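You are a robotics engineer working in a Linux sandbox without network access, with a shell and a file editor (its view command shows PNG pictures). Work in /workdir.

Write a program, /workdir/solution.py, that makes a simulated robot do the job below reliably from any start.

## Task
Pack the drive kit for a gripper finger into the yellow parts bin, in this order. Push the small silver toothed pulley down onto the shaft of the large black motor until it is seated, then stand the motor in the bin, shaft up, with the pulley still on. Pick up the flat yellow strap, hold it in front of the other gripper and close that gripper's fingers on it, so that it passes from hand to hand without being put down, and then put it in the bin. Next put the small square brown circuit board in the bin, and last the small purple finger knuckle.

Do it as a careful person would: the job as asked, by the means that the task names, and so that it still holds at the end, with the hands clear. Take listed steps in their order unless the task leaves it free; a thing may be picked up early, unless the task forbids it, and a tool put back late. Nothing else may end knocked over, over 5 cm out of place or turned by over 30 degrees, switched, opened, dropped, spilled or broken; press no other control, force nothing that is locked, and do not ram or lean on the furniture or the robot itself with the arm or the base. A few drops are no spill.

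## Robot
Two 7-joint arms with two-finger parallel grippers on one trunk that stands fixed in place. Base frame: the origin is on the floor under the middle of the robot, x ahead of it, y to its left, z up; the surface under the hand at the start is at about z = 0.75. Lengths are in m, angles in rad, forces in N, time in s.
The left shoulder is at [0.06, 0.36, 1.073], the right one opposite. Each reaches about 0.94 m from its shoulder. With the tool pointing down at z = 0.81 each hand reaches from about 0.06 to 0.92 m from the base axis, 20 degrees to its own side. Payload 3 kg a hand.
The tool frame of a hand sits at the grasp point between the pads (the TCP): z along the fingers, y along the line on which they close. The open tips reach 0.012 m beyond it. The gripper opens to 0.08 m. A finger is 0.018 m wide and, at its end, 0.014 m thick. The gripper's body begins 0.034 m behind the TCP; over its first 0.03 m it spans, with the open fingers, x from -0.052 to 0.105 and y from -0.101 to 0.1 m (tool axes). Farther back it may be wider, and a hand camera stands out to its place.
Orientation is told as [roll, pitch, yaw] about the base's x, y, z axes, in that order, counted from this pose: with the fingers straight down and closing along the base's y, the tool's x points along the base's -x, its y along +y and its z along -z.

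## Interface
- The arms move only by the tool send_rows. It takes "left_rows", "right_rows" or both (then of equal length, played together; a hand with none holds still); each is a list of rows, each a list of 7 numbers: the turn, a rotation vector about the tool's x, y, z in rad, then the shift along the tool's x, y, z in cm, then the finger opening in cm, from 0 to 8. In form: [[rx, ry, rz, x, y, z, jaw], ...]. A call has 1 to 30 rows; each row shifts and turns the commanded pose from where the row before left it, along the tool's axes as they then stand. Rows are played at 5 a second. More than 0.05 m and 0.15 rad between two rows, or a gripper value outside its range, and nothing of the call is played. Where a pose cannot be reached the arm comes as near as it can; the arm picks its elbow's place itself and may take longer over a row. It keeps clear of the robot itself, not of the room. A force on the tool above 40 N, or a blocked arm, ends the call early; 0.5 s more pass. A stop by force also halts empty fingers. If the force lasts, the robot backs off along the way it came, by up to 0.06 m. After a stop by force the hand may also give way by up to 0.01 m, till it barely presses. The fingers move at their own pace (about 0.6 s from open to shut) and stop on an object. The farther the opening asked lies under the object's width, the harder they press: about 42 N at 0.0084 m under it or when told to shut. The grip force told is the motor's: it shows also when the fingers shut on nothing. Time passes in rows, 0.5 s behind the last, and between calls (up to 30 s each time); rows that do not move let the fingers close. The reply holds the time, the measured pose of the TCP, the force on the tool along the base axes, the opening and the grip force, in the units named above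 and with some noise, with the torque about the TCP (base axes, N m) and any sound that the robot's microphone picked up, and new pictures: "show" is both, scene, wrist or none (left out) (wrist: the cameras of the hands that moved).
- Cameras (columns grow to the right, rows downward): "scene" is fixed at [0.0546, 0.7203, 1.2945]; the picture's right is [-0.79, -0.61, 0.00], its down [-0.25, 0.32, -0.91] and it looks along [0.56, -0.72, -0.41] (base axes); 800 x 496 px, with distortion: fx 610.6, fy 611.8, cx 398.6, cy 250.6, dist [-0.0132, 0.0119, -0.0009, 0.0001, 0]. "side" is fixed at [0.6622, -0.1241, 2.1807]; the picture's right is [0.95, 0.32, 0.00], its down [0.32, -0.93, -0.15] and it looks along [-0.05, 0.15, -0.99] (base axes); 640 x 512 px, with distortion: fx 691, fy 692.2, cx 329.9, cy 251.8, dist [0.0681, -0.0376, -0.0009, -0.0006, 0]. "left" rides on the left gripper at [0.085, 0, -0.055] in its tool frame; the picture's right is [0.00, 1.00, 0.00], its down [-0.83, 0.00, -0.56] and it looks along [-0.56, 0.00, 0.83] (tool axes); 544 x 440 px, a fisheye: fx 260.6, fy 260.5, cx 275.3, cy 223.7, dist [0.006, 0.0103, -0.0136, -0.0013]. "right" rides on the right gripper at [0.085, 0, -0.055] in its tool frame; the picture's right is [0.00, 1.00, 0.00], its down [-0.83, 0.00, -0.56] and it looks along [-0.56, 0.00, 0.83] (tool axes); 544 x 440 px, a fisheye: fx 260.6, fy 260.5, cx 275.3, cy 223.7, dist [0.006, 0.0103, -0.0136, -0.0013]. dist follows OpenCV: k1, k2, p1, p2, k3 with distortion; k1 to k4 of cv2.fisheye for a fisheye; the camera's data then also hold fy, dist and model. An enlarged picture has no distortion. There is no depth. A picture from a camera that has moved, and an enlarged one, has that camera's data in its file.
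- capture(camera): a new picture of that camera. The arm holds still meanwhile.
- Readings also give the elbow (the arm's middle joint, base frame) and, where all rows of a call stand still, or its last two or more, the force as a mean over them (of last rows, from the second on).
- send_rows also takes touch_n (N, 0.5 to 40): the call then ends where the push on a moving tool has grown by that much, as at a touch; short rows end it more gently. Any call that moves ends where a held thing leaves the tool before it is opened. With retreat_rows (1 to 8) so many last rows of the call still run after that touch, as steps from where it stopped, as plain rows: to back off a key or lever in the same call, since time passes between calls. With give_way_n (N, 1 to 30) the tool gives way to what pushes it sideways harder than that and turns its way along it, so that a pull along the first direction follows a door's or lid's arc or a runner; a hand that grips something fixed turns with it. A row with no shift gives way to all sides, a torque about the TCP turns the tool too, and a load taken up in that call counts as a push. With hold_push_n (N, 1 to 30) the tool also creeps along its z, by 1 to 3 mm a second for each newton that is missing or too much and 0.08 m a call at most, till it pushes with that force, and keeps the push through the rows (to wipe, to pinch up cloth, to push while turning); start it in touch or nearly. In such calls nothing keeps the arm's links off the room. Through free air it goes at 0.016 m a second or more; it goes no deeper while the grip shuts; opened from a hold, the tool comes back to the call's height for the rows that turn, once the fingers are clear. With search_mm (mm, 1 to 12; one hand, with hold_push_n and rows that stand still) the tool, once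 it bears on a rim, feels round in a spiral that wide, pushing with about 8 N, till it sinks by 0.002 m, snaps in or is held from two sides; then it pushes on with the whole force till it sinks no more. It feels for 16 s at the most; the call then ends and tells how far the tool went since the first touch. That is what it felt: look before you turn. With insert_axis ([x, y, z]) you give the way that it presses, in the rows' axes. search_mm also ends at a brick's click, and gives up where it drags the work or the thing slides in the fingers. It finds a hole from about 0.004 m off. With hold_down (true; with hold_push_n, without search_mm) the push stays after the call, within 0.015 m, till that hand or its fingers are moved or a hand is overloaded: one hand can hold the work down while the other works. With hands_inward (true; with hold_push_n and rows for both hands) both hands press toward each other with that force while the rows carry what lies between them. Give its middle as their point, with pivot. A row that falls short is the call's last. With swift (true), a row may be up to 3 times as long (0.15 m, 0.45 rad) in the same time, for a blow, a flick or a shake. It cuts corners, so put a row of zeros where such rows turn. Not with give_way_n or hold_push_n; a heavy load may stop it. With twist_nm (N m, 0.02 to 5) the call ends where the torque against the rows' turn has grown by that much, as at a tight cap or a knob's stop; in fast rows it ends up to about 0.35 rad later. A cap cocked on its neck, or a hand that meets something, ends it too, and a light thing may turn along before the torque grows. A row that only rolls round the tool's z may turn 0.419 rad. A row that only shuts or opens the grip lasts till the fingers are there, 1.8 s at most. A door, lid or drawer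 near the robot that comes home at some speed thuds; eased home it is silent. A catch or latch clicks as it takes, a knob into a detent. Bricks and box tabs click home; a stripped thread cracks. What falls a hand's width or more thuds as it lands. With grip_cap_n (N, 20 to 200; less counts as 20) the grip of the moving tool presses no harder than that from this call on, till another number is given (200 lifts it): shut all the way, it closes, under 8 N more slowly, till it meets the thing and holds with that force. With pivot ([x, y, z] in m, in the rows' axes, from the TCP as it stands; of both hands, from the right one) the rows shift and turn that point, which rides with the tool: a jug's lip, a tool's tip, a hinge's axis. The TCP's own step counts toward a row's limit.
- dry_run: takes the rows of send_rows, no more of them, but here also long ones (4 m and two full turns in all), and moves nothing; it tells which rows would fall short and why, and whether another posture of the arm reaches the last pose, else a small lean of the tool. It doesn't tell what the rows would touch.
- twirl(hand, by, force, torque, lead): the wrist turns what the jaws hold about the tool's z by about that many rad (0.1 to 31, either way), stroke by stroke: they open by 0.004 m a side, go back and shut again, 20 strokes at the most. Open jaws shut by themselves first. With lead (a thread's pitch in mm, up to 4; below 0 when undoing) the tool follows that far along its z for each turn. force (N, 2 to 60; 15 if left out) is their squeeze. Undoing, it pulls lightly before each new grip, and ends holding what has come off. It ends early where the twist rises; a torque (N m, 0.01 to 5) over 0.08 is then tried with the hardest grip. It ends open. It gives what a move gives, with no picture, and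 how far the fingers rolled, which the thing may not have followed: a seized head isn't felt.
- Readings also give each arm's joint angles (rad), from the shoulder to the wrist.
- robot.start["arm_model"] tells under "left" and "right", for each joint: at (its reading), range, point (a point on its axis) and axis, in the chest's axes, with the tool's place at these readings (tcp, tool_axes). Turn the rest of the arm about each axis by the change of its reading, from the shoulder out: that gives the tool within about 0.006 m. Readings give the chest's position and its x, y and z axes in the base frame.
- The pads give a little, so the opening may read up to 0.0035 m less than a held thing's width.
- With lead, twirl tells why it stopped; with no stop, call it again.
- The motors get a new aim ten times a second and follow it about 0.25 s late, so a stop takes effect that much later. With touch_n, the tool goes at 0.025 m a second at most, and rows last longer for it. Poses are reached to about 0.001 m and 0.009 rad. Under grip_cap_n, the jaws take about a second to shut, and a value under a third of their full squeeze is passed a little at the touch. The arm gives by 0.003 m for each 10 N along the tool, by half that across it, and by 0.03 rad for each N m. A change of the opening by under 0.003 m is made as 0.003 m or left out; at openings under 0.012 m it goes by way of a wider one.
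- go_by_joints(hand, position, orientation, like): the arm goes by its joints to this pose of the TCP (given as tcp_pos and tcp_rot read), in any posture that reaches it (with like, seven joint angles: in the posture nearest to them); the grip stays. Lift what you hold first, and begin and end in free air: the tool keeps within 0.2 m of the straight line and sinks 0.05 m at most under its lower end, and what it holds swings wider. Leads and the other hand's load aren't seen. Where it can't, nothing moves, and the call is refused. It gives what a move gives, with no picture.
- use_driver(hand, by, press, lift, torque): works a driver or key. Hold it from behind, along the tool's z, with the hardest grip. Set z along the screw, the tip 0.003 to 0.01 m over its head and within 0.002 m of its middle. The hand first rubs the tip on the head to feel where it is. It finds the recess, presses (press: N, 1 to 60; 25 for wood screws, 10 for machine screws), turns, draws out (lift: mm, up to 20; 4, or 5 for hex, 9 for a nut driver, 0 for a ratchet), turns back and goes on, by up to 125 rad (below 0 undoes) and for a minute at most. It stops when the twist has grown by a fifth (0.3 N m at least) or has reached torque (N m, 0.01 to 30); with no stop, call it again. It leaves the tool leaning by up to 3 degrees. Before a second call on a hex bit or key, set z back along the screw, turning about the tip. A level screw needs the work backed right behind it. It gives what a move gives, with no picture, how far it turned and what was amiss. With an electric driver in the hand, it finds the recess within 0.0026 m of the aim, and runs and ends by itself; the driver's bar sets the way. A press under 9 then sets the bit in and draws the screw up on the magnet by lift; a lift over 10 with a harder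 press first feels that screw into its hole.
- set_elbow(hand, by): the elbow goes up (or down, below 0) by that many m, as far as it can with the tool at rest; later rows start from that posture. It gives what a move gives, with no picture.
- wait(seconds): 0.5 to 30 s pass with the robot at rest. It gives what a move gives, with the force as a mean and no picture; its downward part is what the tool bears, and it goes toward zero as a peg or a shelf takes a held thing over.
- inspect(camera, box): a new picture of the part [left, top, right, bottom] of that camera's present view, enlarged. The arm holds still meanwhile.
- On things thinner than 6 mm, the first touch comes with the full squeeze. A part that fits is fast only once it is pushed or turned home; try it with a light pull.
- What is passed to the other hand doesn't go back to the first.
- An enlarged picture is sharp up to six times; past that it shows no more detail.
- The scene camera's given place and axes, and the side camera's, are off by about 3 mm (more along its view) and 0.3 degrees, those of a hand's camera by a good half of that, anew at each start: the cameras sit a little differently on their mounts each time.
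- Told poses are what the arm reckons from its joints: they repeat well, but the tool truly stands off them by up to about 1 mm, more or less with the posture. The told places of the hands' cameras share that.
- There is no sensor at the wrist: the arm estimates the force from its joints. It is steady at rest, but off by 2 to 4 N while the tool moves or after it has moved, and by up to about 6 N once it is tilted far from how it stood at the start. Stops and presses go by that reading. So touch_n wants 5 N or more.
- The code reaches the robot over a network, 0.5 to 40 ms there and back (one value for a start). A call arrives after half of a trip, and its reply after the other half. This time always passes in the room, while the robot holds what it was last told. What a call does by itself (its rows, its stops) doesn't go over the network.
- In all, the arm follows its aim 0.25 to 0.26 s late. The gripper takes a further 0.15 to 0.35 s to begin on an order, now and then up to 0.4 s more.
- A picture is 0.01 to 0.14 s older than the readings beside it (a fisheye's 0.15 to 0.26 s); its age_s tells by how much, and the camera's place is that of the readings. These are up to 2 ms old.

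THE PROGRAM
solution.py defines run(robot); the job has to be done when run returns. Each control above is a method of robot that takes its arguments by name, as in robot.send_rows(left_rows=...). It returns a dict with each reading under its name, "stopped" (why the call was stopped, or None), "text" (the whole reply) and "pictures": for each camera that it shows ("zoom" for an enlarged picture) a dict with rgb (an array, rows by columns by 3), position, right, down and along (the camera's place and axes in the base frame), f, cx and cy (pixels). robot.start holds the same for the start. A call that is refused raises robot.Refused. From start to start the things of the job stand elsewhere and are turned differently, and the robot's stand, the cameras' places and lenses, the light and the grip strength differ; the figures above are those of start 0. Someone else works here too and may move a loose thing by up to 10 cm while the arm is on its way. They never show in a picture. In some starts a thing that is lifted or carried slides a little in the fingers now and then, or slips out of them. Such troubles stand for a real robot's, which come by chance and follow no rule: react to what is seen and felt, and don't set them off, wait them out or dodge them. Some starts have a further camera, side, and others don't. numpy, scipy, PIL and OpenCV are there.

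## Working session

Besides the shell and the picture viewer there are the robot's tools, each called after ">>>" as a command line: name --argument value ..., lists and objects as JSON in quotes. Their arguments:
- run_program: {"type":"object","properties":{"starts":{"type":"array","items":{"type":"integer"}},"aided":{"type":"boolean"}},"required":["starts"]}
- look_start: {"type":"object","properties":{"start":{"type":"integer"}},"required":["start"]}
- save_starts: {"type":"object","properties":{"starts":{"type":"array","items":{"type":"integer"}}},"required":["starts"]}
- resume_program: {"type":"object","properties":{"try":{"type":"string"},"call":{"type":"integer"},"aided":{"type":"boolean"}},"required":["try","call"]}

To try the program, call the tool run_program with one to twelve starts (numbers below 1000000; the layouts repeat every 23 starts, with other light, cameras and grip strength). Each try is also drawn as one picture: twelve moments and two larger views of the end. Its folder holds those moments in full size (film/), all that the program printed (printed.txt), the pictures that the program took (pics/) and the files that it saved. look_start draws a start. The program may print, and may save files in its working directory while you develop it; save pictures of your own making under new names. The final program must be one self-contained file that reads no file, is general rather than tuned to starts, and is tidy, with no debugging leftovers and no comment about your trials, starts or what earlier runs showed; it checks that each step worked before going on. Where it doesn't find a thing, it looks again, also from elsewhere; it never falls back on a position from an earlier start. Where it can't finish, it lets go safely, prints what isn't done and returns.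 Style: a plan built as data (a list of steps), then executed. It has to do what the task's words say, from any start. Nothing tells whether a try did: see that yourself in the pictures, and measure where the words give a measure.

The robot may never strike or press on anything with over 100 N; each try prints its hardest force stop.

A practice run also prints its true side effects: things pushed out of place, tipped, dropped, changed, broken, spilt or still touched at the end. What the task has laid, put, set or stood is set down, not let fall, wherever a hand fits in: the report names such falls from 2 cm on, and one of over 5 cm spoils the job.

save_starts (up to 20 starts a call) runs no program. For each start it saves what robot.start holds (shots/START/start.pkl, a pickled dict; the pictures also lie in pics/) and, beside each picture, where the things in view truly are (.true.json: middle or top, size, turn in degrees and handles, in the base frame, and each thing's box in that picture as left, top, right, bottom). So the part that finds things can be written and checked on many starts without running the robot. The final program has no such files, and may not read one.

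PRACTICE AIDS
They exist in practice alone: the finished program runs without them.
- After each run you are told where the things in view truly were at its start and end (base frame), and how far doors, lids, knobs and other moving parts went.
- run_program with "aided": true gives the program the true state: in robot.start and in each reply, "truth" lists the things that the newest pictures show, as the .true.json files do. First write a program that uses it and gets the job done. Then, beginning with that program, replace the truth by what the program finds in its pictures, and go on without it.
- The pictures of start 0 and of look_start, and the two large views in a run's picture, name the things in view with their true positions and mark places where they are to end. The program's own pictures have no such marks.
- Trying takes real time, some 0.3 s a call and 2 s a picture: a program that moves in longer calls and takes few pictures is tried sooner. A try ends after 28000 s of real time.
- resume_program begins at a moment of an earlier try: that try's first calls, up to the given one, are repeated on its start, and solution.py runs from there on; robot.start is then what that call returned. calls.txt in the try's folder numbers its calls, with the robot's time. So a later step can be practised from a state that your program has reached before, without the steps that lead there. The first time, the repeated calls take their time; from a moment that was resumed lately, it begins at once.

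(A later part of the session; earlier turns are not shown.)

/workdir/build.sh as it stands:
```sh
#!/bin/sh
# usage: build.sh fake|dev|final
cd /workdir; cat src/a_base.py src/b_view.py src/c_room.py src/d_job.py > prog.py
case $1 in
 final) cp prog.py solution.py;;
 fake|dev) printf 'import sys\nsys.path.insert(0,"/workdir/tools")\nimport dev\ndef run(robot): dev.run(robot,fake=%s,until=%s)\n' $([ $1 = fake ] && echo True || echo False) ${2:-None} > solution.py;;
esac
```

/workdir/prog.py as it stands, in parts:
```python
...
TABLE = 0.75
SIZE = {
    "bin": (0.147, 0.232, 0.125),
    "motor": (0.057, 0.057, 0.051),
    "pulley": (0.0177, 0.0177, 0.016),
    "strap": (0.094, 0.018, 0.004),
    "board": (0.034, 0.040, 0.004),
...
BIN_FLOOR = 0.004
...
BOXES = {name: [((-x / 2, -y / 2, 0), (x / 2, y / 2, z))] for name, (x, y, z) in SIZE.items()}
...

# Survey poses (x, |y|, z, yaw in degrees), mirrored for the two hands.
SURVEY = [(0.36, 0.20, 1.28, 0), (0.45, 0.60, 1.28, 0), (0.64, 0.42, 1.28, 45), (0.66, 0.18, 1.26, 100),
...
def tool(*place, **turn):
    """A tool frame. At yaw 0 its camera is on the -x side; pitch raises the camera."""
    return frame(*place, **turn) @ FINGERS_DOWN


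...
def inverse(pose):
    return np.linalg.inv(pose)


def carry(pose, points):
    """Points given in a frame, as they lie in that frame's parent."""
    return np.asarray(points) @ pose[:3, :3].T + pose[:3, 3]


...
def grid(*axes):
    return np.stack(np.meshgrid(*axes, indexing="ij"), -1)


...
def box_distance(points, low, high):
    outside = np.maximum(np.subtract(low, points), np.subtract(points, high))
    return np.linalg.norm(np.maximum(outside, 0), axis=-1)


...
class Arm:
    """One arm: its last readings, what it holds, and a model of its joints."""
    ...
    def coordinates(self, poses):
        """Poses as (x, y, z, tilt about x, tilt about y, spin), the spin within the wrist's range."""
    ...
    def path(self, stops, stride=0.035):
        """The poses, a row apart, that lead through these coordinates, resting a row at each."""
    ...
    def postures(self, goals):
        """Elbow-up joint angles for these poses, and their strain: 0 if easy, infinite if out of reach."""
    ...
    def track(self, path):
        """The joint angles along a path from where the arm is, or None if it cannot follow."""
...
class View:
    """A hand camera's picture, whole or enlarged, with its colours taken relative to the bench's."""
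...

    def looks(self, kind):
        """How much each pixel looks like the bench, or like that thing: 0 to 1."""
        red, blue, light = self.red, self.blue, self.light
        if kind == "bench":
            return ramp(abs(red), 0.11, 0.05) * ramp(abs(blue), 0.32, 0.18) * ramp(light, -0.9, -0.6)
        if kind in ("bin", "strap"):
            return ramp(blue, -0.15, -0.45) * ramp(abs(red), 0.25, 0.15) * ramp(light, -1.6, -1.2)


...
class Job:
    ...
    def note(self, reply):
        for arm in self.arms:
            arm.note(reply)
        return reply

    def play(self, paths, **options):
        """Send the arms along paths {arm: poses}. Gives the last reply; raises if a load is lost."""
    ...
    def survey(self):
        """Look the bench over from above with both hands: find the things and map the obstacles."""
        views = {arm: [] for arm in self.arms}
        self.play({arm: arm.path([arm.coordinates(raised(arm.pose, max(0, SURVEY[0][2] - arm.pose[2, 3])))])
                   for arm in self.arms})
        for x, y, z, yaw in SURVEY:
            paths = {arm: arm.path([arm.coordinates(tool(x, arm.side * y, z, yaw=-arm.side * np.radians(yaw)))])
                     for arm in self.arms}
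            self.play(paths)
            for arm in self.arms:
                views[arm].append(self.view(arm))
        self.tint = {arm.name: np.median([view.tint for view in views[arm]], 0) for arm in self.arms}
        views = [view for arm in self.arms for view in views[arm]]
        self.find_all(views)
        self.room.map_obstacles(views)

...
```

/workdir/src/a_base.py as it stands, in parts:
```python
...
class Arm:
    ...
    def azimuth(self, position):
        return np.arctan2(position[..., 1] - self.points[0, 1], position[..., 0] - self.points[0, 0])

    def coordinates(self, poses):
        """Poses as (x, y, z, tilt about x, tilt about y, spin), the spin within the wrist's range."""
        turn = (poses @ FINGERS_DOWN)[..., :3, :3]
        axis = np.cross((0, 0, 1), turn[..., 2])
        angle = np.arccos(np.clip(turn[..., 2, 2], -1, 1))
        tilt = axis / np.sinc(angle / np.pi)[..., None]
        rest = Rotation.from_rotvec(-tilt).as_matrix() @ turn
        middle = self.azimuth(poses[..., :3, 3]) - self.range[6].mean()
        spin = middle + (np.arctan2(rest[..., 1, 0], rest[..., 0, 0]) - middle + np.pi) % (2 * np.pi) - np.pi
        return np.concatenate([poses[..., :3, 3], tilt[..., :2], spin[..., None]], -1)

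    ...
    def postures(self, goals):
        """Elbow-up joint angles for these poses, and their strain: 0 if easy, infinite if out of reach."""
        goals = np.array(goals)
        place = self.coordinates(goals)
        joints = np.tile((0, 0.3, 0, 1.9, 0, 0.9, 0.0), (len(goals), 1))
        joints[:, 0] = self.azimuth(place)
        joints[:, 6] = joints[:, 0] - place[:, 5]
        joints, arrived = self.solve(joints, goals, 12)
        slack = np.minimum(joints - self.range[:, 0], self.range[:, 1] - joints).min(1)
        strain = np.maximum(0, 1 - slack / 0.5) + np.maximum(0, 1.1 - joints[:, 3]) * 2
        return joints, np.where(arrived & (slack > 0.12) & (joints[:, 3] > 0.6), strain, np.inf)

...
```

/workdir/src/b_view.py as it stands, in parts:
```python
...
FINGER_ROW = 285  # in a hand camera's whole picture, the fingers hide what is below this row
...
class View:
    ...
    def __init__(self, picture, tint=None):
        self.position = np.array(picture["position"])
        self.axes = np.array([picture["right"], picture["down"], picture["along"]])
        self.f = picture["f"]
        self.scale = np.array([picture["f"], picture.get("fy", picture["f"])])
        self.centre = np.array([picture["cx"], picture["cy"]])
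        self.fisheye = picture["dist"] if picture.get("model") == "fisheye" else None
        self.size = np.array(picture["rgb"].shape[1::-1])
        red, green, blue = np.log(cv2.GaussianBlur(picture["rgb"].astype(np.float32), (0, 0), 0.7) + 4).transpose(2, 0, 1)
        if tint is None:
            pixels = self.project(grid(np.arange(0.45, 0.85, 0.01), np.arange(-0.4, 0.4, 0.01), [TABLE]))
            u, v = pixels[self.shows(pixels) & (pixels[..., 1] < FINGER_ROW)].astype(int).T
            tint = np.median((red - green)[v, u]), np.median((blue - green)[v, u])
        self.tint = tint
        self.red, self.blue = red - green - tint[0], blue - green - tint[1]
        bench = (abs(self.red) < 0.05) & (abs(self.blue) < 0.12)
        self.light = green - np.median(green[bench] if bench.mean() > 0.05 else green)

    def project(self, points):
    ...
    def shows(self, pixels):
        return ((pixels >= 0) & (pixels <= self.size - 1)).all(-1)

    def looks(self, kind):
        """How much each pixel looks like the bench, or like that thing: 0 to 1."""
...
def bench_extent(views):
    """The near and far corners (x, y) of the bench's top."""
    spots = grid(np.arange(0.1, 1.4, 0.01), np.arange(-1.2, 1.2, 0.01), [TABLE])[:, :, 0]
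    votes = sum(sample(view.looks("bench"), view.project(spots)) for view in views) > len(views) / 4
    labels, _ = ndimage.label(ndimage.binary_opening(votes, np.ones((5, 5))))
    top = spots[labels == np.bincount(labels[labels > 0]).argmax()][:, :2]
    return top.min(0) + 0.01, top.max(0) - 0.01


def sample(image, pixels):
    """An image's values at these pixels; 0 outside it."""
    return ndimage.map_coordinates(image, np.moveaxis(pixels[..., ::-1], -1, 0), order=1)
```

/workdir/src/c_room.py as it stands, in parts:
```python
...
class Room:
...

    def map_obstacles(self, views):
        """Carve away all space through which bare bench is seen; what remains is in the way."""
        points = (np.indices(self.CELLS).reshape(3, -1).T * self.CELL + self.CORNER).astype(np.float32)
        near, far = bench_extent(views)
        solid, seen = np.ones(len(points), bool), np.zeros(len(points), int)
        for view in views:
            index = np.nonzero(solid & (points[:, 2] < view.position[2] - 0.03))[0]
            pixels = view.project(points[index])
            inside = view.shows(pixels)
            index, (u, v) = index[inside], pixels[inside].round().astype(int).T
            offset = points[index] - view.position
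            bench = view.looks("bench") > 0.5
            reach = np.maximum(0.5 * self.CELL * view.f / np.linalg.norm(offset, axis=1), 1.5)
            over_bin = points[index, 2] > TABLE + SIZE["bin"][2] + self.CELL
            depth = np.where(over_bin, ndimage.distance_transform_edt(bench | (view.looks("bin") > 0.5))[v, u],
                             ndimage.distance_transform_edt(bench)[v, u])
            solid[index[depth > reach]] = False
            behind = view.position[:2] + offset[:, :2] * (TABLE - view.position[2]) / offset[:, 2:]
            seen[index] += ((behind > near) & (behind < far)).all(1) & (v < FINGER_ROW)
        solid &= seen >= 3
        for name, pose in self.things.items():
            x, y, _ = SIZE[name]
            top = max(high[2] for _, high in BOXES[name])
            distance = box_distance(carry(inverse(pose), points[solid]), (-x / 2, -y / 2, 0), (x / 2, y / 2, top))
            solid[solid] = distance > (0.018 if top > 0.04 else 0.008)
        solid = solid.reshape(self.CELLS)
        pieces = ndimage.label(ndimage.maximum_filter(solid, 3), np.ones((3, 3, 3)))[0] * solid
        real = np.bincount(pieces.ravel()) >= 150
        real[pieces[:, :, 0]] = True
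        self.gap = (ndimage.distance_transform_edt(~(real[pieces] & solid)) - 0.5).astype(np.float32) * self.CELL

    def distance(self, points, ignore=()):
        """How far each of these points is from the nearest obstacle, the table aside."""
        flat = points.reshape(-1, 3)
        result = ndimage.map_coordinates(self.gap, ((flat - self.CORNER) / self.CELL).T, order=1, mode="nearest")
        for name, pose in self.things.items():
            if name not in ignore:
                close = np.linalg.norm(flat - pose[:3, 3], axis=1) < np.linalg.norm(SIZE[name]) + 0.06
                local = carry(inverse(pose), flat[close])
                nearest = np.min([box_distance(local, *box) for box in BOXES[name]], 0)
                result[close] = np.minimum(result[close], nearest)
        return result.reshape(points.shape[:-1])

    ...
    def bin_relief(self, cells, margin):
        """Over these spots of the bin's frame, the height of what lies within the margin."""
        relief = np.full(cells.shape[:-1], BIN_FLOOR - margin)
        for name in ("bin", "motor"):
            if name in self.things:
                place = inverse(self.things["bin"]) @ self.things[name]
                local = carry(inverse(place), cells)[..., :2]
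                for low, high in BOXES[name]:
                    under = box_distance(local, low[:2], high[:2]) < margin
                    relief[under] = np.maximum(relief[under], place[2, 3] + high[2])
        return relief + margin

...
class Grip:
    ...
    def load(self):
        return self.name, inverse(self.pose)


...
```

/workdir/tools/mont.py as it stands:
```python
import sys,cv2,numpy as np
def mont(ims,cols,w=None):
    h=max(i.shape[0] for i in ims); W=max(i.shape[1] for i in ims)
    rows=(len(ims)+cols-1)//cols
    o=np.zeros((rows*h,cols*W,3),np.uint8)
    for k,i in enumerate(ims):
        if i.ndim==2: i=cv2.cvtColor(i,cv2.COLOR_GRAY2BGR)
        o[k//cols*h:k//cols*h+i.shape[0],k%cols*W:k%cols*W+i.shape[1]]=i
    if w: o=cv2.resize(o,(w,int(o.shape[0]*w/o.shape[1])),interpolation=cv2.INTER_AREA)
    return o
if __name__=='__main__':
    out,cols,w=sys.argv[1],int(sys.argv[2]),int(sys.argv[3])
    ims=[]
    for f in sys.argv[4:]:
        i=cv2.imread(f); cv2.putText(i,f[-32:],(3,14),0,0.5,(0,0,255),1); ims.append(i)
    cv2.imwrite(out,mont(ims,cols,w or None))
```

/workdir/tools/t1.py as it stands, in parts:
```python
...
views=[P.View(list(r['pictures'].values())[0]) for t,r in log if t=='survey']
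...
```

View /workdir/v/a.png

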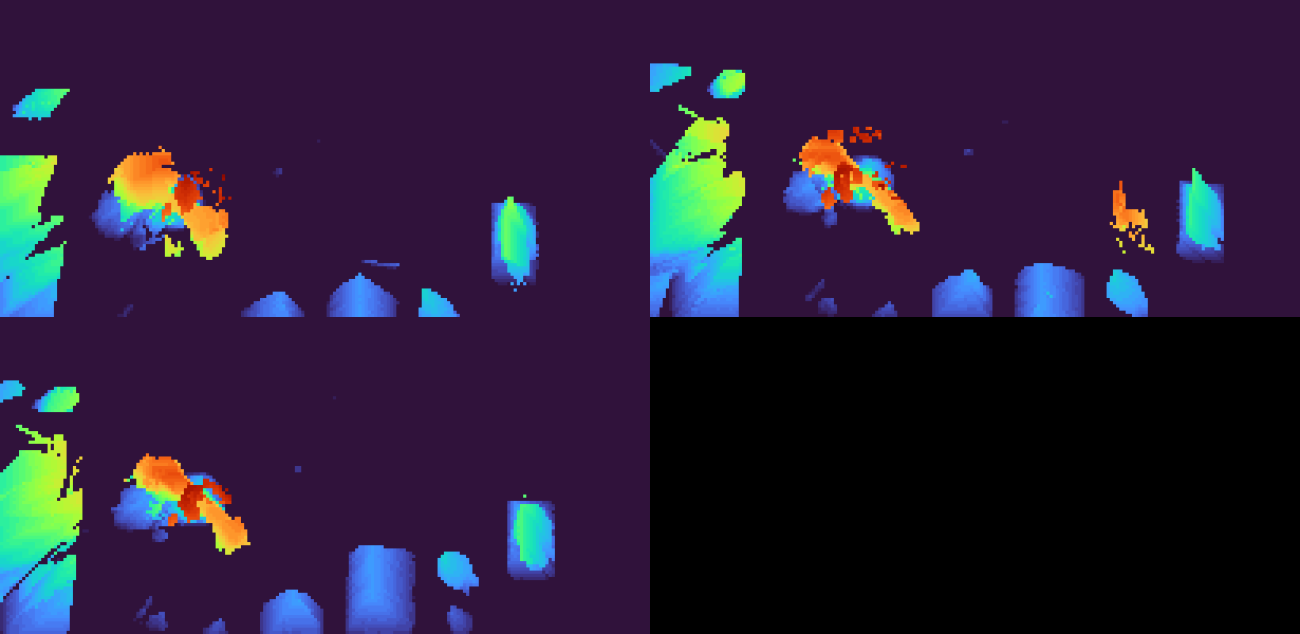

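```bash
cd /workdir; python - <<'E'
p='src/c_room.py'; s=open(p).read()
old=s[s.index("    def map_obstacles"):s.index("    def distance(self")]
new='''    def map_obstacles(self, views):
        """Carve away all space through which bare bench is seen; what remains is in the way."""
        points = (np.indices(self.CELLS).reshape(3, -1).T * self.CELL + self.CORNER).astype(np.float32)
        rim = TABLE + SIZE["bin"][2] + self.CELL
        for view in views:
            bench = view.looks("bench") > 0.5
            depth = np.where(points[:, 2] > rim,
                             view.read(ndimage.distance_transform_edt(bench | (view.looks("bin") > 0.5)), points),
                             view.read(ndimage.distance_transform_edt(bench), points))
            reach = 0.5 * self.CELL * view.f / np.linalg.norm(points - view.position, axis=1)
            points = points[depth <= np.maximum(reach, 1.5)]

        # What is left counts where it hides bench, and high up only where low things do not explain that.
        near, far = bench_extent(views)
        over_bench = []
        for view in views:
            offset = points - view.position
            behind = view.position[:2] + offset[:, :2] * (TABLE - view.position[2]) / np.minimum(offset[:, 2:], -1e-3)
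            over_bench.append(((behind > near) & (behind < far)).all(1) & view.shows(view.project(points)))
        low = (points[:, 2] < rim) & (np.sum(over_bench, 0) >= 3)
        unexplained = sum(hides & (view.read(view.cover(points[low], 7), points) < 0.5)
                          for view, hides in zip(views, over_bench))
        points = points[low | (unexplained >= 2)]

        for name, pose in self.things.items():
            x, y, _ = SIZE[name]
            top = max(high[2] for _, high in BOXES[name])
            distance = box_distance(carry(inverse(pose), points), (-x / 2, -y / 2, 0), (x / 2, y / 2, top))
            points = points[distance > (0.018 if top > 0.04 else 0.008)]
        solid = np.zeros(self.CELLS, bool)
        solid[tuple(((points - self.CORNER) / self.CELL).round().astype(int).T)] = True
        pieces = ndimage.label(solid, np.ones((3, 3, 3)))[0]
        real = np.bincount(pieces.ravel()) >= 25
        real[pieces[:, :, 0]] = True
        self.gap = (ndimage.distance_transform_edt(~(real[pieces] & solid)) - 0.5).astype(np.float32) * self.CELL

'''
s=s.replace(old,new)
s=s.replace("np.full(cells.shape[:-1], BIN_FLOOR - margin)","np.full(cells.shape[:-1], BIN_FLOOR)").replace("place[2, 3] + high[2])\n        return relief + margin","place[2, 3] + high[2] + 0.003)\n        return relief")
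open(p,'w').write(s)
p='src/b_view.py'; s=open(p).read()
s=s.replace('''        return ((pixels >= 0) & (pixels <= self.size - 1)).all(-1)
''','''        """Whether these pixels lie in the picture, clear of the fingers."""
        return ((pixels >= 0) & (pixels <= self.limit)).all(-1)

    def read(self, image, points):
        """The values of an image of this view where it shows these points; 0 outside it."""
        return sample(image, self.project(points))

    def cover(self, points, spread):
        """A mask of the pixels that these points fall on, each spread over a square."""
        pixels = self.project(points)
        u, v = pixels[self.shows(pixels)].round().astype(int).T
        mask = np.zeros(self.size[::-1], np.float32)
        mask[v, u] = 1
        return ndimage.maximum_filter(mask, spread)
''')
s=s.replace("        red, green, blue =","        self.limit = self.size - 1 if self.fisheye is None else np.array([self.size[0] - 1, FINGER_ROW])\n        red, green, blue =")
s=s.replace("pixels[self.shows(pixels) & (pixels[..., 1] < FINGER_ROW)]","pixels[self.shows(pixels)]")
s=s.replace('sample(view.looks("bench"), view.project(spots))','view.read(view.looks("bench"), spots)')
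open(p,'w').write(s)
E
./build.sh fake; for r in 101 103 105; do python tools/t1.py 008_start$r | tail -n +3; cp v/a.png v/m$r.png; done; python - <<'E'
import cv2,sys; sys.path.insert(0,'/workdir/tools')
from mont import mont
cv2.imwrite('/workdir/v/a.png',mont([cv2.imread(f'/workdir/v/m{r}.png')[:400,:820] for r in (101,103,105)]+[cv2.imread(f'/workdir/v/m101.png')[800:,820:]],2,1300))
E
```

```text
map 2.7307140827178955
3766
motor left 8 0.0 0.0s 0.79 [ 0.024 -0.012  0.051] [  0.   0. 180.] fall 0.0000 0.3s
motor right 12 0.0 0.1s inf  0.3s
strap left 1 2.44 0.0s 2.19 [ 0.03  -0.076  0.063] [  5.  24. 180.] fall 0.0171 1.2s
strap right 31 0.13 0.2s inf  1.2s
board left 0 inf 0.0s inf  1.2s
board right 14 0.59 0.1s inf  1.3s
knuckle left 4 0.0 0.0s 6.2 [ 0.033 -0.076  0.06 ] [  5.  12. 180.] fall 0.0373 1.6s
knuckle right 5 0.0 0.0s 7.11 [ 0.027 -0.076  0.057] [  5.   0. 180.] fall 0.0377 1.6s
map 2.522566795349121
3766
motor left 4 0.34 0.0s inf  0.9s
motor right 10 0.01 0.0s inf  0.3s
map 2.604102373123169
3766
motor left 5 0.12 0.1s 0.48 [-0.024 -0.012  0.051] [0. 0. 0.] fall 0.0000 0.3s
motor right 6 0.0 0.1s inf  0.3s
strap left 30 0.0 0.1s 0.29 [ 0.042 -0.06   0.04 ] [ 10.  18. 180.] fall 0.0015 1.1s
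strap right 40 0.0 0.1s inf  1.1s
board left 11 0.63 0.1s 0.6 [ 0.039 -0.02   0.043] [  5.  12. 180.] fall 0.0151 1.3s
board right 24 0.0 0.1s 4.28 [ 0.036 -0.024  0.043] [ 10.   6. 180.] fall 0.0212 1.2s
knuckle left 4 0.69 0.0s 1.18 [ 0.039 -0.06   0.04 ] [ 10.  12. 180.] fall 0.0169 1.6s
knuckle right 0 inf 0.0s inf  1.5sTraceback (most recent call last):
  File "/workdir/tools/t1.py", line 35, in <module>
    if n!='pulley': room.things[n]=P.frame(*placed[:2,3],.754,yaw=P.yaw_of(placed))
                                            ^^^^^^
NameError: name 'placed' is not defined
```

View /workdir/v/a.png

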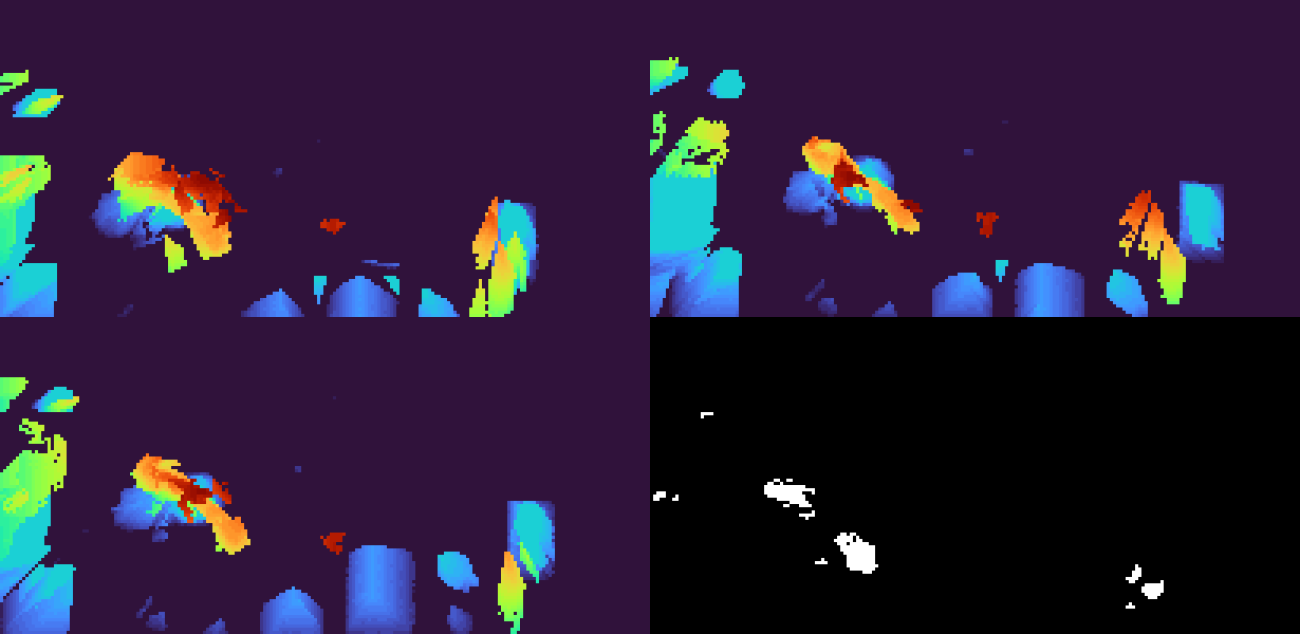

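```bash
cd /workdir; python - <<'E'
p='src/c_room.py'; s=open(p).read()
old=s[s.index("        # What is left counts"):s.index("    def distance(self")]
new='''        for name, pose in self.things.items():
            x, y, _ = SIZE[name]
            top = max(high[2] for _, high in BOXES[name])
            distance = box_distance(carry(inverse(pose), points), (-x / 2, -y / 2, 0), (x / 2, y / 2, top))
            points = points[distance > (0.018 if top > 0.04 else 0.008)]

        # What is left is real if it hides bench from several views, and stands on it or hides it from many.
        near, far = bench_extent(views)
        witnesses = np.zeros(self.CELLS, int)
        cells = tuple(((points - self.CORNER) / self.CELL).round().astype(int).T)
        for view in views:
            offset = points - view.position
            behind = view.position[:2] + offset[:, :2] * (TABLE - view.position[2]) / np.minimum(offset[:, 2:], -1e-3)
            witnesses[cells] += ((behind > near) & (behind < far)).all(1) & view.shows(view.project(points))
        sure = witnesses >= 7
        sure[:, :, 0] = witnesses[:, :, 0] >= 3
        solid = ndimage.binary_propagation(sure, np.ones((3, 3, 3)), witnesses >= 3)
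        self.gap = (ndimage.distance_transform_edt(~solid) - 0.5).astype(np.float32) * self.CELL

'''
s=s.replace(old,new)
open(p,'w').write(s)
p='src/b_view.py'; s=open(p).read()
s=s[:s.index("    def cover(")]+s[s.index("    def looks("):]
open(p,'w').write(s)
p='src/a_base.py'; s=open(p).read()
old=s[s.index("# Survey poses"):s.index("PARK =")]
s=s.replace(old,'''# Survey poses (x, |y|, z, yaw, pitch; in degrees), mirrored for the two hands.
SURVEY = [(0.36, 0.20, 1.28, 0, 0), (0.45, 0.60, 1.28, 0, 0), (0.64, 0.42, 1.28, 45, 0), (0.78, 0.40, 1.28, 170, 20),
          (0.76, 0.17, 1.28, 180, 20), (0.66, 0.18, 1.26, 100, 0), (0.50, 0.20, 1.30, 90, 0), (0.56, 0.17, 1.22, 0, 0)]
''')
open(p,'w').write(s)
p='src/d_job.py'; s=open(p).read()
old=s[s.index("        for x, y, z, yaw in SURVEY"):s.index("            for arm in self.arms:\n                views[arm]")]
s=s.replace(old,'''        for x, y, z, *turn in SURVEY:
            yaw, pitch = np.radians(turn)
            self.play({arm: arm.path([arm.coordinates(tool(x, arm.side * y, z, -arm.side * yaw, pitch))])
                       for arm in self.arms})
''')
open(p,'w').write(s)
E
./build.sh fake; for r in 101 103 105; do python tools/t1.py 008_start$r 2>&1| tail -n +5 | head -4; cp v/a.png v/m$r.png; done; python - <<'E'
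import cv2,sys; sys.path.insert(0,'/workdir/tools'); sys.path.insert(0,'/workdir')
from mont import mont
cv2.imwrite('/workdir/v/a.png',mont([cv2.imread(f'/workdir/v/m{r}.png')[:400,:820] for r in (101,103,105)]+[cv2.imread(f'/workdir/v/m101.png')[800:,820:]],2,1300))
import prog as P, pickle, numpy as np
st=pickle.load(open('/workdir/shots/0/start.pkl','rb'))
for n in('left','right'):
    a=P.Arm(n,st)
    for x,y,z,*t in P.SURVEY:
        g=P.tool(x,a.side*y,z,-a.side*np.radians(t[0]),np.radians(t[1])); path=a.path([a.coordinates(g)]); q=a.track(path)
        print(n,len(path),None if q is None else np.round(q[-1],2),np.round(a.postures([g])[1],2)); a.pose=g; a.joints=q[-1] if q is not None else a.joints
E
```

```text
motor left 8 0.0 0.0s 0.79 [ 0.024 -0.012  0.051] [  0.   0. 180.] fall 0.0000 0.3s
motor right 12 0.0 0.1s inf  0.3s
strap left 1 2.99 0.0s 2.19 [ 0.03  -0.076  0.063] [  5.  24. 180.] fall 0.0171 1.1s
strap right 31 0.75 0.2s inf  1.1s
motor left 4 0.34 0.0s 0.48 [ 0.024 -0.012  0.051] [  0.   0. 180.] fall 0.0000 0.3s
motor right 10 0.03 0.0s inf  0.3s
strap left 12 1.45 0.2s 2.82 [ 0.024 -0.068  0.071] [ -5.  24. 180.] fall 0.0251 1.1s
strap right 27 1.37 0.2s inf  1.1s
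motor left 5 0.12 0.1s 0.48 [-0.024 -0.012  0.051] [0. 0. 0.] fall 0.0000 0.3s
motor right 6 0.0 0.1s inf  0.3s
strap left 30 0.79 0.1s 0.29 [ 0.042 -0.06   0.04 ] [ 10.  18. 180.] fall 0.0015 1.2s
strap right 40 0.79 0.2s inf  1.2s
left 11 [ 0.22 -0.66  0.17  2.14  0.11  1.66  0.37] [0.]
left 13 [ 0.06 -0.34 -0.49  1.85 -0.16  1.6  -0.41] [0.]
left 9 [ 0.26  0.12 -0.4   1.39  0.05  1.64 -0.92] [0.]
left 39 None [0.]
left 8 None [0.02]
left 45 None [inf]
left 6 [ 0.52 -0.25 -0.15  1.75 -0.04  1.64 -1.19] [inf]
left 15 [ 0.42 -0.09 -0.05  1.79 -0.    1.44  0.37] [0.]
right 7 [ 0.27 -0.65  0.14  2.14  0.09  1.65  0.39] [0.]
right 13 [ 0.12 -0.35 -0.54  1.85 -0.18  1.6  -0.39] [0.]
right 9 [ 0.32  0.13 -0.47  1.38  0.06  1.64 -0.93] [0.]
right 23 [ 0.16  0.38 -0.27  1.14  0.07  1.29 -3.06] [0.]
right 8 [ 0.41  0.4  -0.17  1.09 -0.03  1.31 -2.87] [0.01]
right 16 [ 0.52  0.27 -0.29  1.23  0.08  1.65 -1.5 ] [0.]
right 6 [ 0.62 -0.25 -0.23  1.75 -0.06  1.64 -1.17] [0.]
right 15 [ 0.51 -0.09 -0.14  1.78 -0.01  1.44  0.37] [0.]
```

View /workdir/v/a.png

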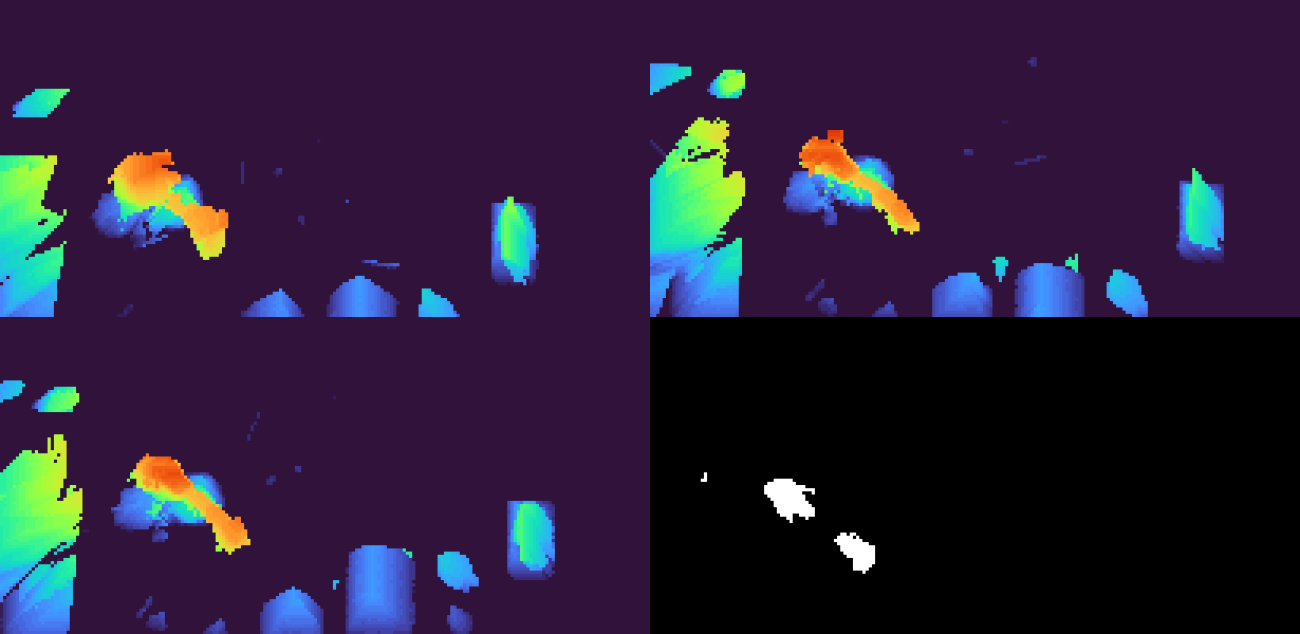

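```bash
cd /workdir; python - <<'E'
p='src/a_base.py'; s=open(p).read()
s=s.replace("- self.range[6].mean()","+ self.side * self.range[6].mean()")
s=s.replace("        joints[:, 0] = self.azimuth(place)\n        joints[:, 6] = joints[:, 0] - place[:, 5]\n","        joints[:, 0] = -self.side * self.azimuth(place)\n        joints[:, 6] = joints[:, 0] + self.side * place[:, 5]\n")
open(p,'w').write(s)
p='src/c_room.py'; s=open(p).read()
old=s[s.index("            top = max(high[2] for _, high in BOXES[name])"):s.index("\n        # What is left")]
s=s.replace(old,'''            top = SIZE[name][2] + min(x, y, 0.04)
            distance = box_distance(carry(inverse(pose), points), (-x / 2, -y / 2, 0), (x / 2, y / 2, top))
            points = points[distance > (0.018 if name in ("bin", "motor") else 0.008)]
''')
open(p,'w').write(s)
E
./build.sh fake; for r in 101 103 105; do python tools/t1.py 008_start$r 2>&1| tail -n +5 ; done
```

```text
motor left 9 0.0 0.0s 0.48 [-0.024 -0.012  0.051] [ 0.  0. -0.] fall 0.0000 0.3s
motor right 12 0.0 0.1s inf  0.3s
strap left 1 2.25 0.0s 0.31 [ 0.042 -0.06   0.04 ] [ 10.  18. 180.] fall 0.0015 1.2s
strap right 31 0.13 0.2s inf  1.2s
board left 0 inf 0.0s 1.85 [ 0.036 -0.028  0.043] [  5.  12. 180.] fall 0.0206 1.3s
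board right 14 0.59 0.1s inf  1.3s
knuckle left 6 0.0 0.0s 1.34 [ 0.039 -0.064  0.04 ] [ 10.  12. 180.] fall 0.0169 1.6s
knuckle right 5 0.0 0.0s inf  1.6s
motor left 7 0.14 0.0s 0.42 [ 0.03  -0.012  0.052] [  0.   8. 180.] fall 0.0000 0.3s
motor right 10 0.03 0.1s inf  0.3s
strap left 15 0.28 0.2s 0.31 [-0.042 -0.06   0.04 ] [-10.  18.   0.] fall 0.0015 1.1s
strap right 27 0.12 0.2s inf  1.1s
board left 28 0.22 0.2s 1.27 [-0.042 -0.056  0.04 ] [-10.  18.   0.] fall 0.0137 1.3s
board right 30 0.0 0.2s inf  1.4s
knuckle left 5 0.63 0.1s 1.55 [-0.039 -0.06   0.04 ] [-10.  18.   0.] fall 0.0169 1.8s
knuckle right 5 0.63 0.1s inf  1.8s
motor left 7 0.0 0.1s 0.48 [ 0.024 -0.012  0.051] [  0.   0. 180.] fall 0.0000 0.3s
motor right 6 0.0 0.1s inf  0.3s
strap left 35 0.0 0.1s 0.29 [-0.042 -0.06   0.04 ] [-10.  18.   0.] fall 0.0015 1.1s
strap right 40 0.0 0.1s inf  1.2s
board left 13 0.63 0.1s 0.6 [-0.039 -0.036  0.043] [-5. 12.  0.] fall 0.0151 1.3s
board right 24 0.0 0.1s inf  1.3s
knuckle left 7 0.69 0.0s 1.18 [-0.039 -0.064  0.04 ] [-10.  12.   0.] fall 0.0169 1.7s
knuckle right 0 inf 0.0s inf  1.6s
```

>>> run_program --starts '[106,107]' --aided true

```text
start 106: the program ran to its end; ended at 29 s after 28 calls; force stops 0; side effects: none; picture: runs/009_start106/film.png
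truly, at the start (base frame, m): large stepper motor shaft middle [0.646, -0.359, 0.809], turned to -0.0 degrees (shut 0.0, open 360.0); large stepper motor middle [0.643, -0.356, 0.775], turned 136.0 degrees; spares bin top [0.756, 0.159, 0.754], turned -92.0 degrees; yellow motor strap middle [0.613, -0.225, 0.752], turned -88.0 degrees; parts bin middle [0.756, 0.159, 0.812], turned -92.0 degrees; brown prototype board middle [0.464, -0.111, 0.752], turned 116.0 degrees; small purple finger knuckle middle [0.652, 0.015, 0.756], turned 113.0 degrees; boom forearm middle [0.717, -0.458, 1.056], turned to 0.0 degrees (shut 0.0, open 25.0); boom signal wire middle [0.735, -0.383, 0.98]; boom upper link middle [0.712, -0.489, 0.987], turned to -0.0 degrees (shut 0.0, open 20.0); boom servo wire middle [0.747, -0.388, 0.966]; boom video cable middle [0.781, -0.394, 0.98]; black cable clip middle [0.585, -0.054, 0.755], turned 63.0 degrees; camera head lead middle [0.826, -0.362, 1.01]; boom turntable middle [0.757, -0.399, 0.852], turned to -0.0 degrees (shut 0.0, open 20.0); camera head middle [0.843, -0.313, 1.034], turned to 0.0 degrees (shut 0.0, open 40.0)
truly, at the end (base frame, m): large stepper motor shaft middle [0.646, -0.359, 0.809], turned to -0.0 degrees (shut 0.0, open 360.0); large stepper motor middle [0.643, -0.356, 0.775], turned 136.0 degrees; spares bin top [0.756, 0.159, 0.754], turned -92.0 degrees; yellow motor strap middle [0.613, -0.225, 0.752], turned -88.0 degrees; parts bin middle [0.756, 0.159, 0.812], turned -92.0 degrees; brown prototype board middle [0.464, -0.111, 0.752], turned 116.0 degrees; small purple finger knuckle middle [0.652, 0.015, 0.756], turned 113.0 degrees; boom signal wire middle [0.735, -0.383, 0.98]; boom forearm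 middle [0.717, -0.458, 1.056], turned to 0.0 degrees (shut 0.0, open 25.0); camera head middle [0.843, -0.313, 1.034], turned to 0.0 degrees (shut 0.0, open 40.0); lens focus ring middle [0.872, -0.277, 1.041], turned to 0.0 degrees (shut 0.0, open 120.0); boom servo wire middle [0.747, -0.388, 0.966]; camera head lead middle [0.826, -0.362, 1.01]; boom video cable middle [0.781, -0.394, 0.98]; boom upper link middle [0.712, -0.489, 0.987], turned to -0.0 degrees (shut 0.0, open 20.0); press lever middle [0.816, 0.48, 1.031], turned to -0.0 degrees (shut 0.0, open 125.0)
truly, parts that move: large stepper motor shaft turns from 0 (shut) to 360 (open) degrees: -0 at the start, -0 to -0 on the way, -0 at the end; boom forearm turns from 0 (shut) to 25 (open) degrees: 0 at the start, 0 to 0 on the way, 0 at the end; boom upper link turns from 0 (shut) to 20 (open) degrees: -0 at the start, -0 to -0 on the way, -0 at the end; boom turntable turns from 0 (shut) to 20 (open) degrees: -0 at the start, -0 to -0 on the way, -0 at the end; camera head turns from 0 (shut) to 40 (open) degrees: 0 at the start, 0 to 0 on the way, 0 at the end; press lever turns from 0 (shut) to 125 (open) degrees: -0 at the start, -0 to -0 on the way, -0 at the end; lens focus ring turns from 0 (shut) to 120 (open) degrees: 0 at the start, 0 to 0 on the way, 0 at the end
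not seen pulley
done: survey the bench
Traceback (most recent call last):
  File "/workdir/tools/dev.py", line 77, in run
    try: P.run(spy)
         ~~~~~^^^^^
  File "/workdir/prog.py", line 906, in run
    getattr(job, step)(*arguments)
    ~~~~~~~~~~~~~~~~~~^^^^^^^^^^^^
  File "/workdir/prog.py", line 806, in seat_pulley
    arm = self.holder("pulley") or self.take("pulley", lambda arm, grip: self.shaft_place(arm, grip.load)[0])
                                   ~~~~~~~~~^^^^^^^^^^^^^^^^^^^^^^^^^^^^^^^^^^^^^^^^^^^^^^^^^^^^^^^^^^^^^^^^^
  File "/workdir/prog.py", line 740, in take
    self.locate(name)
    ~~~~~~~~~~~^^^^^^
  File "/workdir/tools/dev.py", line 58, in locate
    self.room.things[name]=true_pose(P,spy.truth,name); print('   refound',name,spy.truth[name])
                           ~~~~~~~~~^^^^^^^^^^^^^^^^^^
  File "/workdir/tools/dev.py", line 31, in true_pose
    t=T[n]; c=np.array(t['centre']); yaw=np.radians(t.get('yaw',0))
      ~^^^
KeyError: 'pulley'
sim 26s real 38s cpu 3s calls 28

start 107: the program ran to its end; ended at 28 s after 28 calls; force stops 0; side effects: none; picture: runs/009_start107/film.png
truly, at the start (base frame, m): large stepper motor shaft middle [0.578, -0.16, 0.809], turned to -0.0 degrees (shut 0.0, open 360.0); large stepper motor middle [0.578, -0.156, 0.775], turned 91.0 degrees; spares bin top [0.651, 0.06, 0.754], turned -19.0 degrees; yellow motor strap middle [0.47, -0.176, 0.752], turned -5.0 degrees; parts bin middle [0.651, 0.06, 0.812], turned -19.0 degrees; brown prototype board middle [0.537, -0.234, 0.752], turned -48.0 degrees; small purple finger knuckle middle [0.571, 0.354, 0.756], turned 36.0 degrees; boom forearm middle [0.667, -0.458, 1.056], turned to 0.0 degrees (shut 0.0, open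 25.0); boom signal wire middle [0.685, -0.383, 0.98]; boom servo wire middle [0.697, -0.388, 0.966]; camera head middle [0.793, -0.314, 1.034], turned to 0.0 degrees (shut 0.0, open 40.0); boom video cable middle [0.731, -0.394, 0.98]; camera head lead middle [0.776, -0.362, 1.01]; lens focus ring middle [0.822, -0.277, 1.041], turned to 0.0 degrees (shut 0.0, open 120.0); boom upper link middle [0.662, -0.489, 0.987], turned to -0.0 degrees (shut 0.0, open 20.0); boom turntable middle [0.707, -0.399, 0.852], turned to -0.0 degrees (shut 0.0, open 20.0)
truly, at the end (base frame, m): large stepper motor shaft middle [0.578, -0.16, 0.809], turned to -0.0 degrees (shut 0.0, open 360.0); large stepper motor middle [0.578, -0.156, 0.775], turned 91.0 degrees; spares bin top [0.651, 0.06, 0.754], turned -19.0 degrees; yellow motor strap middle [0.47, -0.176, 0.752], turned -5.0 degrees; parts bin middle [0.651, 0.06, 0.812], turned -19.0 degrees; brown prototype board middle [0.537, -0.234, 0.752], turned -48.0 degrees; small purple finger knuckle middle [0.571, 0.354, 0.756], turned 36.0 degrees; camera head middle [0.793, -0.314, 1.034], turned to 0.0 degrees (shut 0.0, open 40.0); lens focus ring middle [0.822, -0.277, 1.041], turned to 0.0 degrees (shut 0.0, open 120.0); boom signal wire middle [0.685, -0.383, 0.98]; boom forearm middle [0.667, -0.458, 1.056], turned to 0.0 degrees (shut 0.0, open 25.0); camera head lead middle [0.776, -0.362, 1.01]; boom servo wire middle [0.697, -0.388, 0.966]; boom video cable middle [0.731, -0.394, 0.98]; boom upper link middle [0.662, -0.489, 0.987], turned to -0.0 degrees (shut 0.0, open 20.0); press lever middle [0.766, 0.48, 1.031], turned to -0.0 degrees (shut 0.0, open 125.0)
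truly, parts that move: large stepper motor shaft turns from 0 (shut) to 360 (open) degrees: -0 at the start, -0 to -0 on the way, -0 at the end; boom forearm turns from 0 (shut) to 25 (open) degrees: 0 at the start, 0 to 0 on the way, 0 at the end; camera head turns from 0 (shut) to 40 (open) degrees: 0 at the start, 0 to 0 on the way, 0 at the end; lens focus ring turns from 0 (shut) to 120 (open) degrees: 0 at the start, 0 to 0 on the way, 0 at the end; boom upper link turns from 0 (shut) to 20 (open) degrees: -0 at the start, -0 to -0 on the way, -0 at the end; boom turntable turns from 0 (shut) to 20 (open) degrees: -0 at the start, -0 to -0 on the way, -0 at the end; press lever turns from 0 (shut) to 125 (open) degrees: -0 at the start, -0 to -0 on the way, -0 at the end
not seen pulley
done: survey the bench
Traceback (most recent call last):
  File "/workdir/tools/dev.py", line 77, in run
    try: P.run(spy)
         ~~~~~^^^^^
  File "/workdir/prog.py", line 906, in run
    getattr(job, step)(*arguments)
    ~~~~~~~~~~~~~~~~~~^^^^^^^^^^^^
  File "/workdir/prog.py", line 806, in seat_pulley
    arm = self.holder("pulley") or self.take("pulley", lambda arm, grip: self.shaft_place(arm, grip.load)[0])
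                                   ~~~~~~~~~^^^^^^^^^^^^^^^^^^^^^^^^^^^^^^^^^^^^^^^^^^^^^^^^^^^^^^^^^^^^^^^^^
  File "/workdir/prog.py", line 740, in take
    self.locate(name)
    ~~~~~~~~~~~^^^^^^
  File "/workdir/tools/dev.py", line 58, in locate
    self.room.things[name]=true_pose(P,spy.truth,name); print('   refound',name,spy.truth[name])
                           ~~~~~~~~~^^^^^^^^^^^^^^^^^^
  File "/workdir/tools/dev.py", line 31, in true_pose
    t=T[n]; c=np.array(t['centre']); yaw=np.radians(t.get('yaw',0))
      ~^^^
KeyError: 'pulley'
sim 26s real 38s cpu 3s calls 28
```

```bash
cd /workdir; cat > tools/ld.py <<'E'
import sys; sys.path.insert(0,'/workdir'); sys.path.insert(0,'/workdir/tools')
import prog as P, numpy as np, pickle, time, cv2, dev, glob
from mont import mont
def survey(run):
    log=pickle.load(open(f'/workdir/runs/{run}/log.pkl','rb'))
    if isinstance(log[0],tuple):
        T={}
        for t,r in log:
            for x in r.get('truth',[]):
                if x['name'] in dev.NAMES: T[dev.NAMES[x['name']]]=x
        return [P.View(list(r['pictures'].values())[0]) for t,r in log if t=='survey'],T
    E=[e for e in log if e['kind']!='zoom'][:16]
    T=dict(E[-1]['truth'])
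    for e in log:
        if 'pulley' in e['truth'] and 'pulley' not in T: T['pulley']=e['truth']['pulley']
    return [P.View(e['pic']) for e in E],T
E
python - <<'E'
import sys; sys.path.insert(0,'/workdir/tools')
from ld import *
ims=[]
for run in ('009_start106','008_start103'):
    V,T=survey(run)
    G=P.grid(np.arange(.33,1.0,.002),np.arange(-.5,.5,.002),[.756])[:,:,0]
    S=[]
    for v in V:
        px=v.project(G); ok=v.shows(px)
        S.append(np.where(ok[...,None],np.stack([P.sample(c,px) for c in(v.red,v.blue,v.light)],-1),np.nan))
    M=np.nanmedian(S,0)
    for k,sc in enumerate((.3,1,1.5)): ims.append(cv2.applyColorMap(np.clip(np.nan_to_num(M[...,k])/sc*128+128,0,255).astype(np.uint8),cv2.COLORMAP_TURBO))
cv2.imwrite('v/a.png',mont(ims,3,1800))
E
```

```text
(no output)
```

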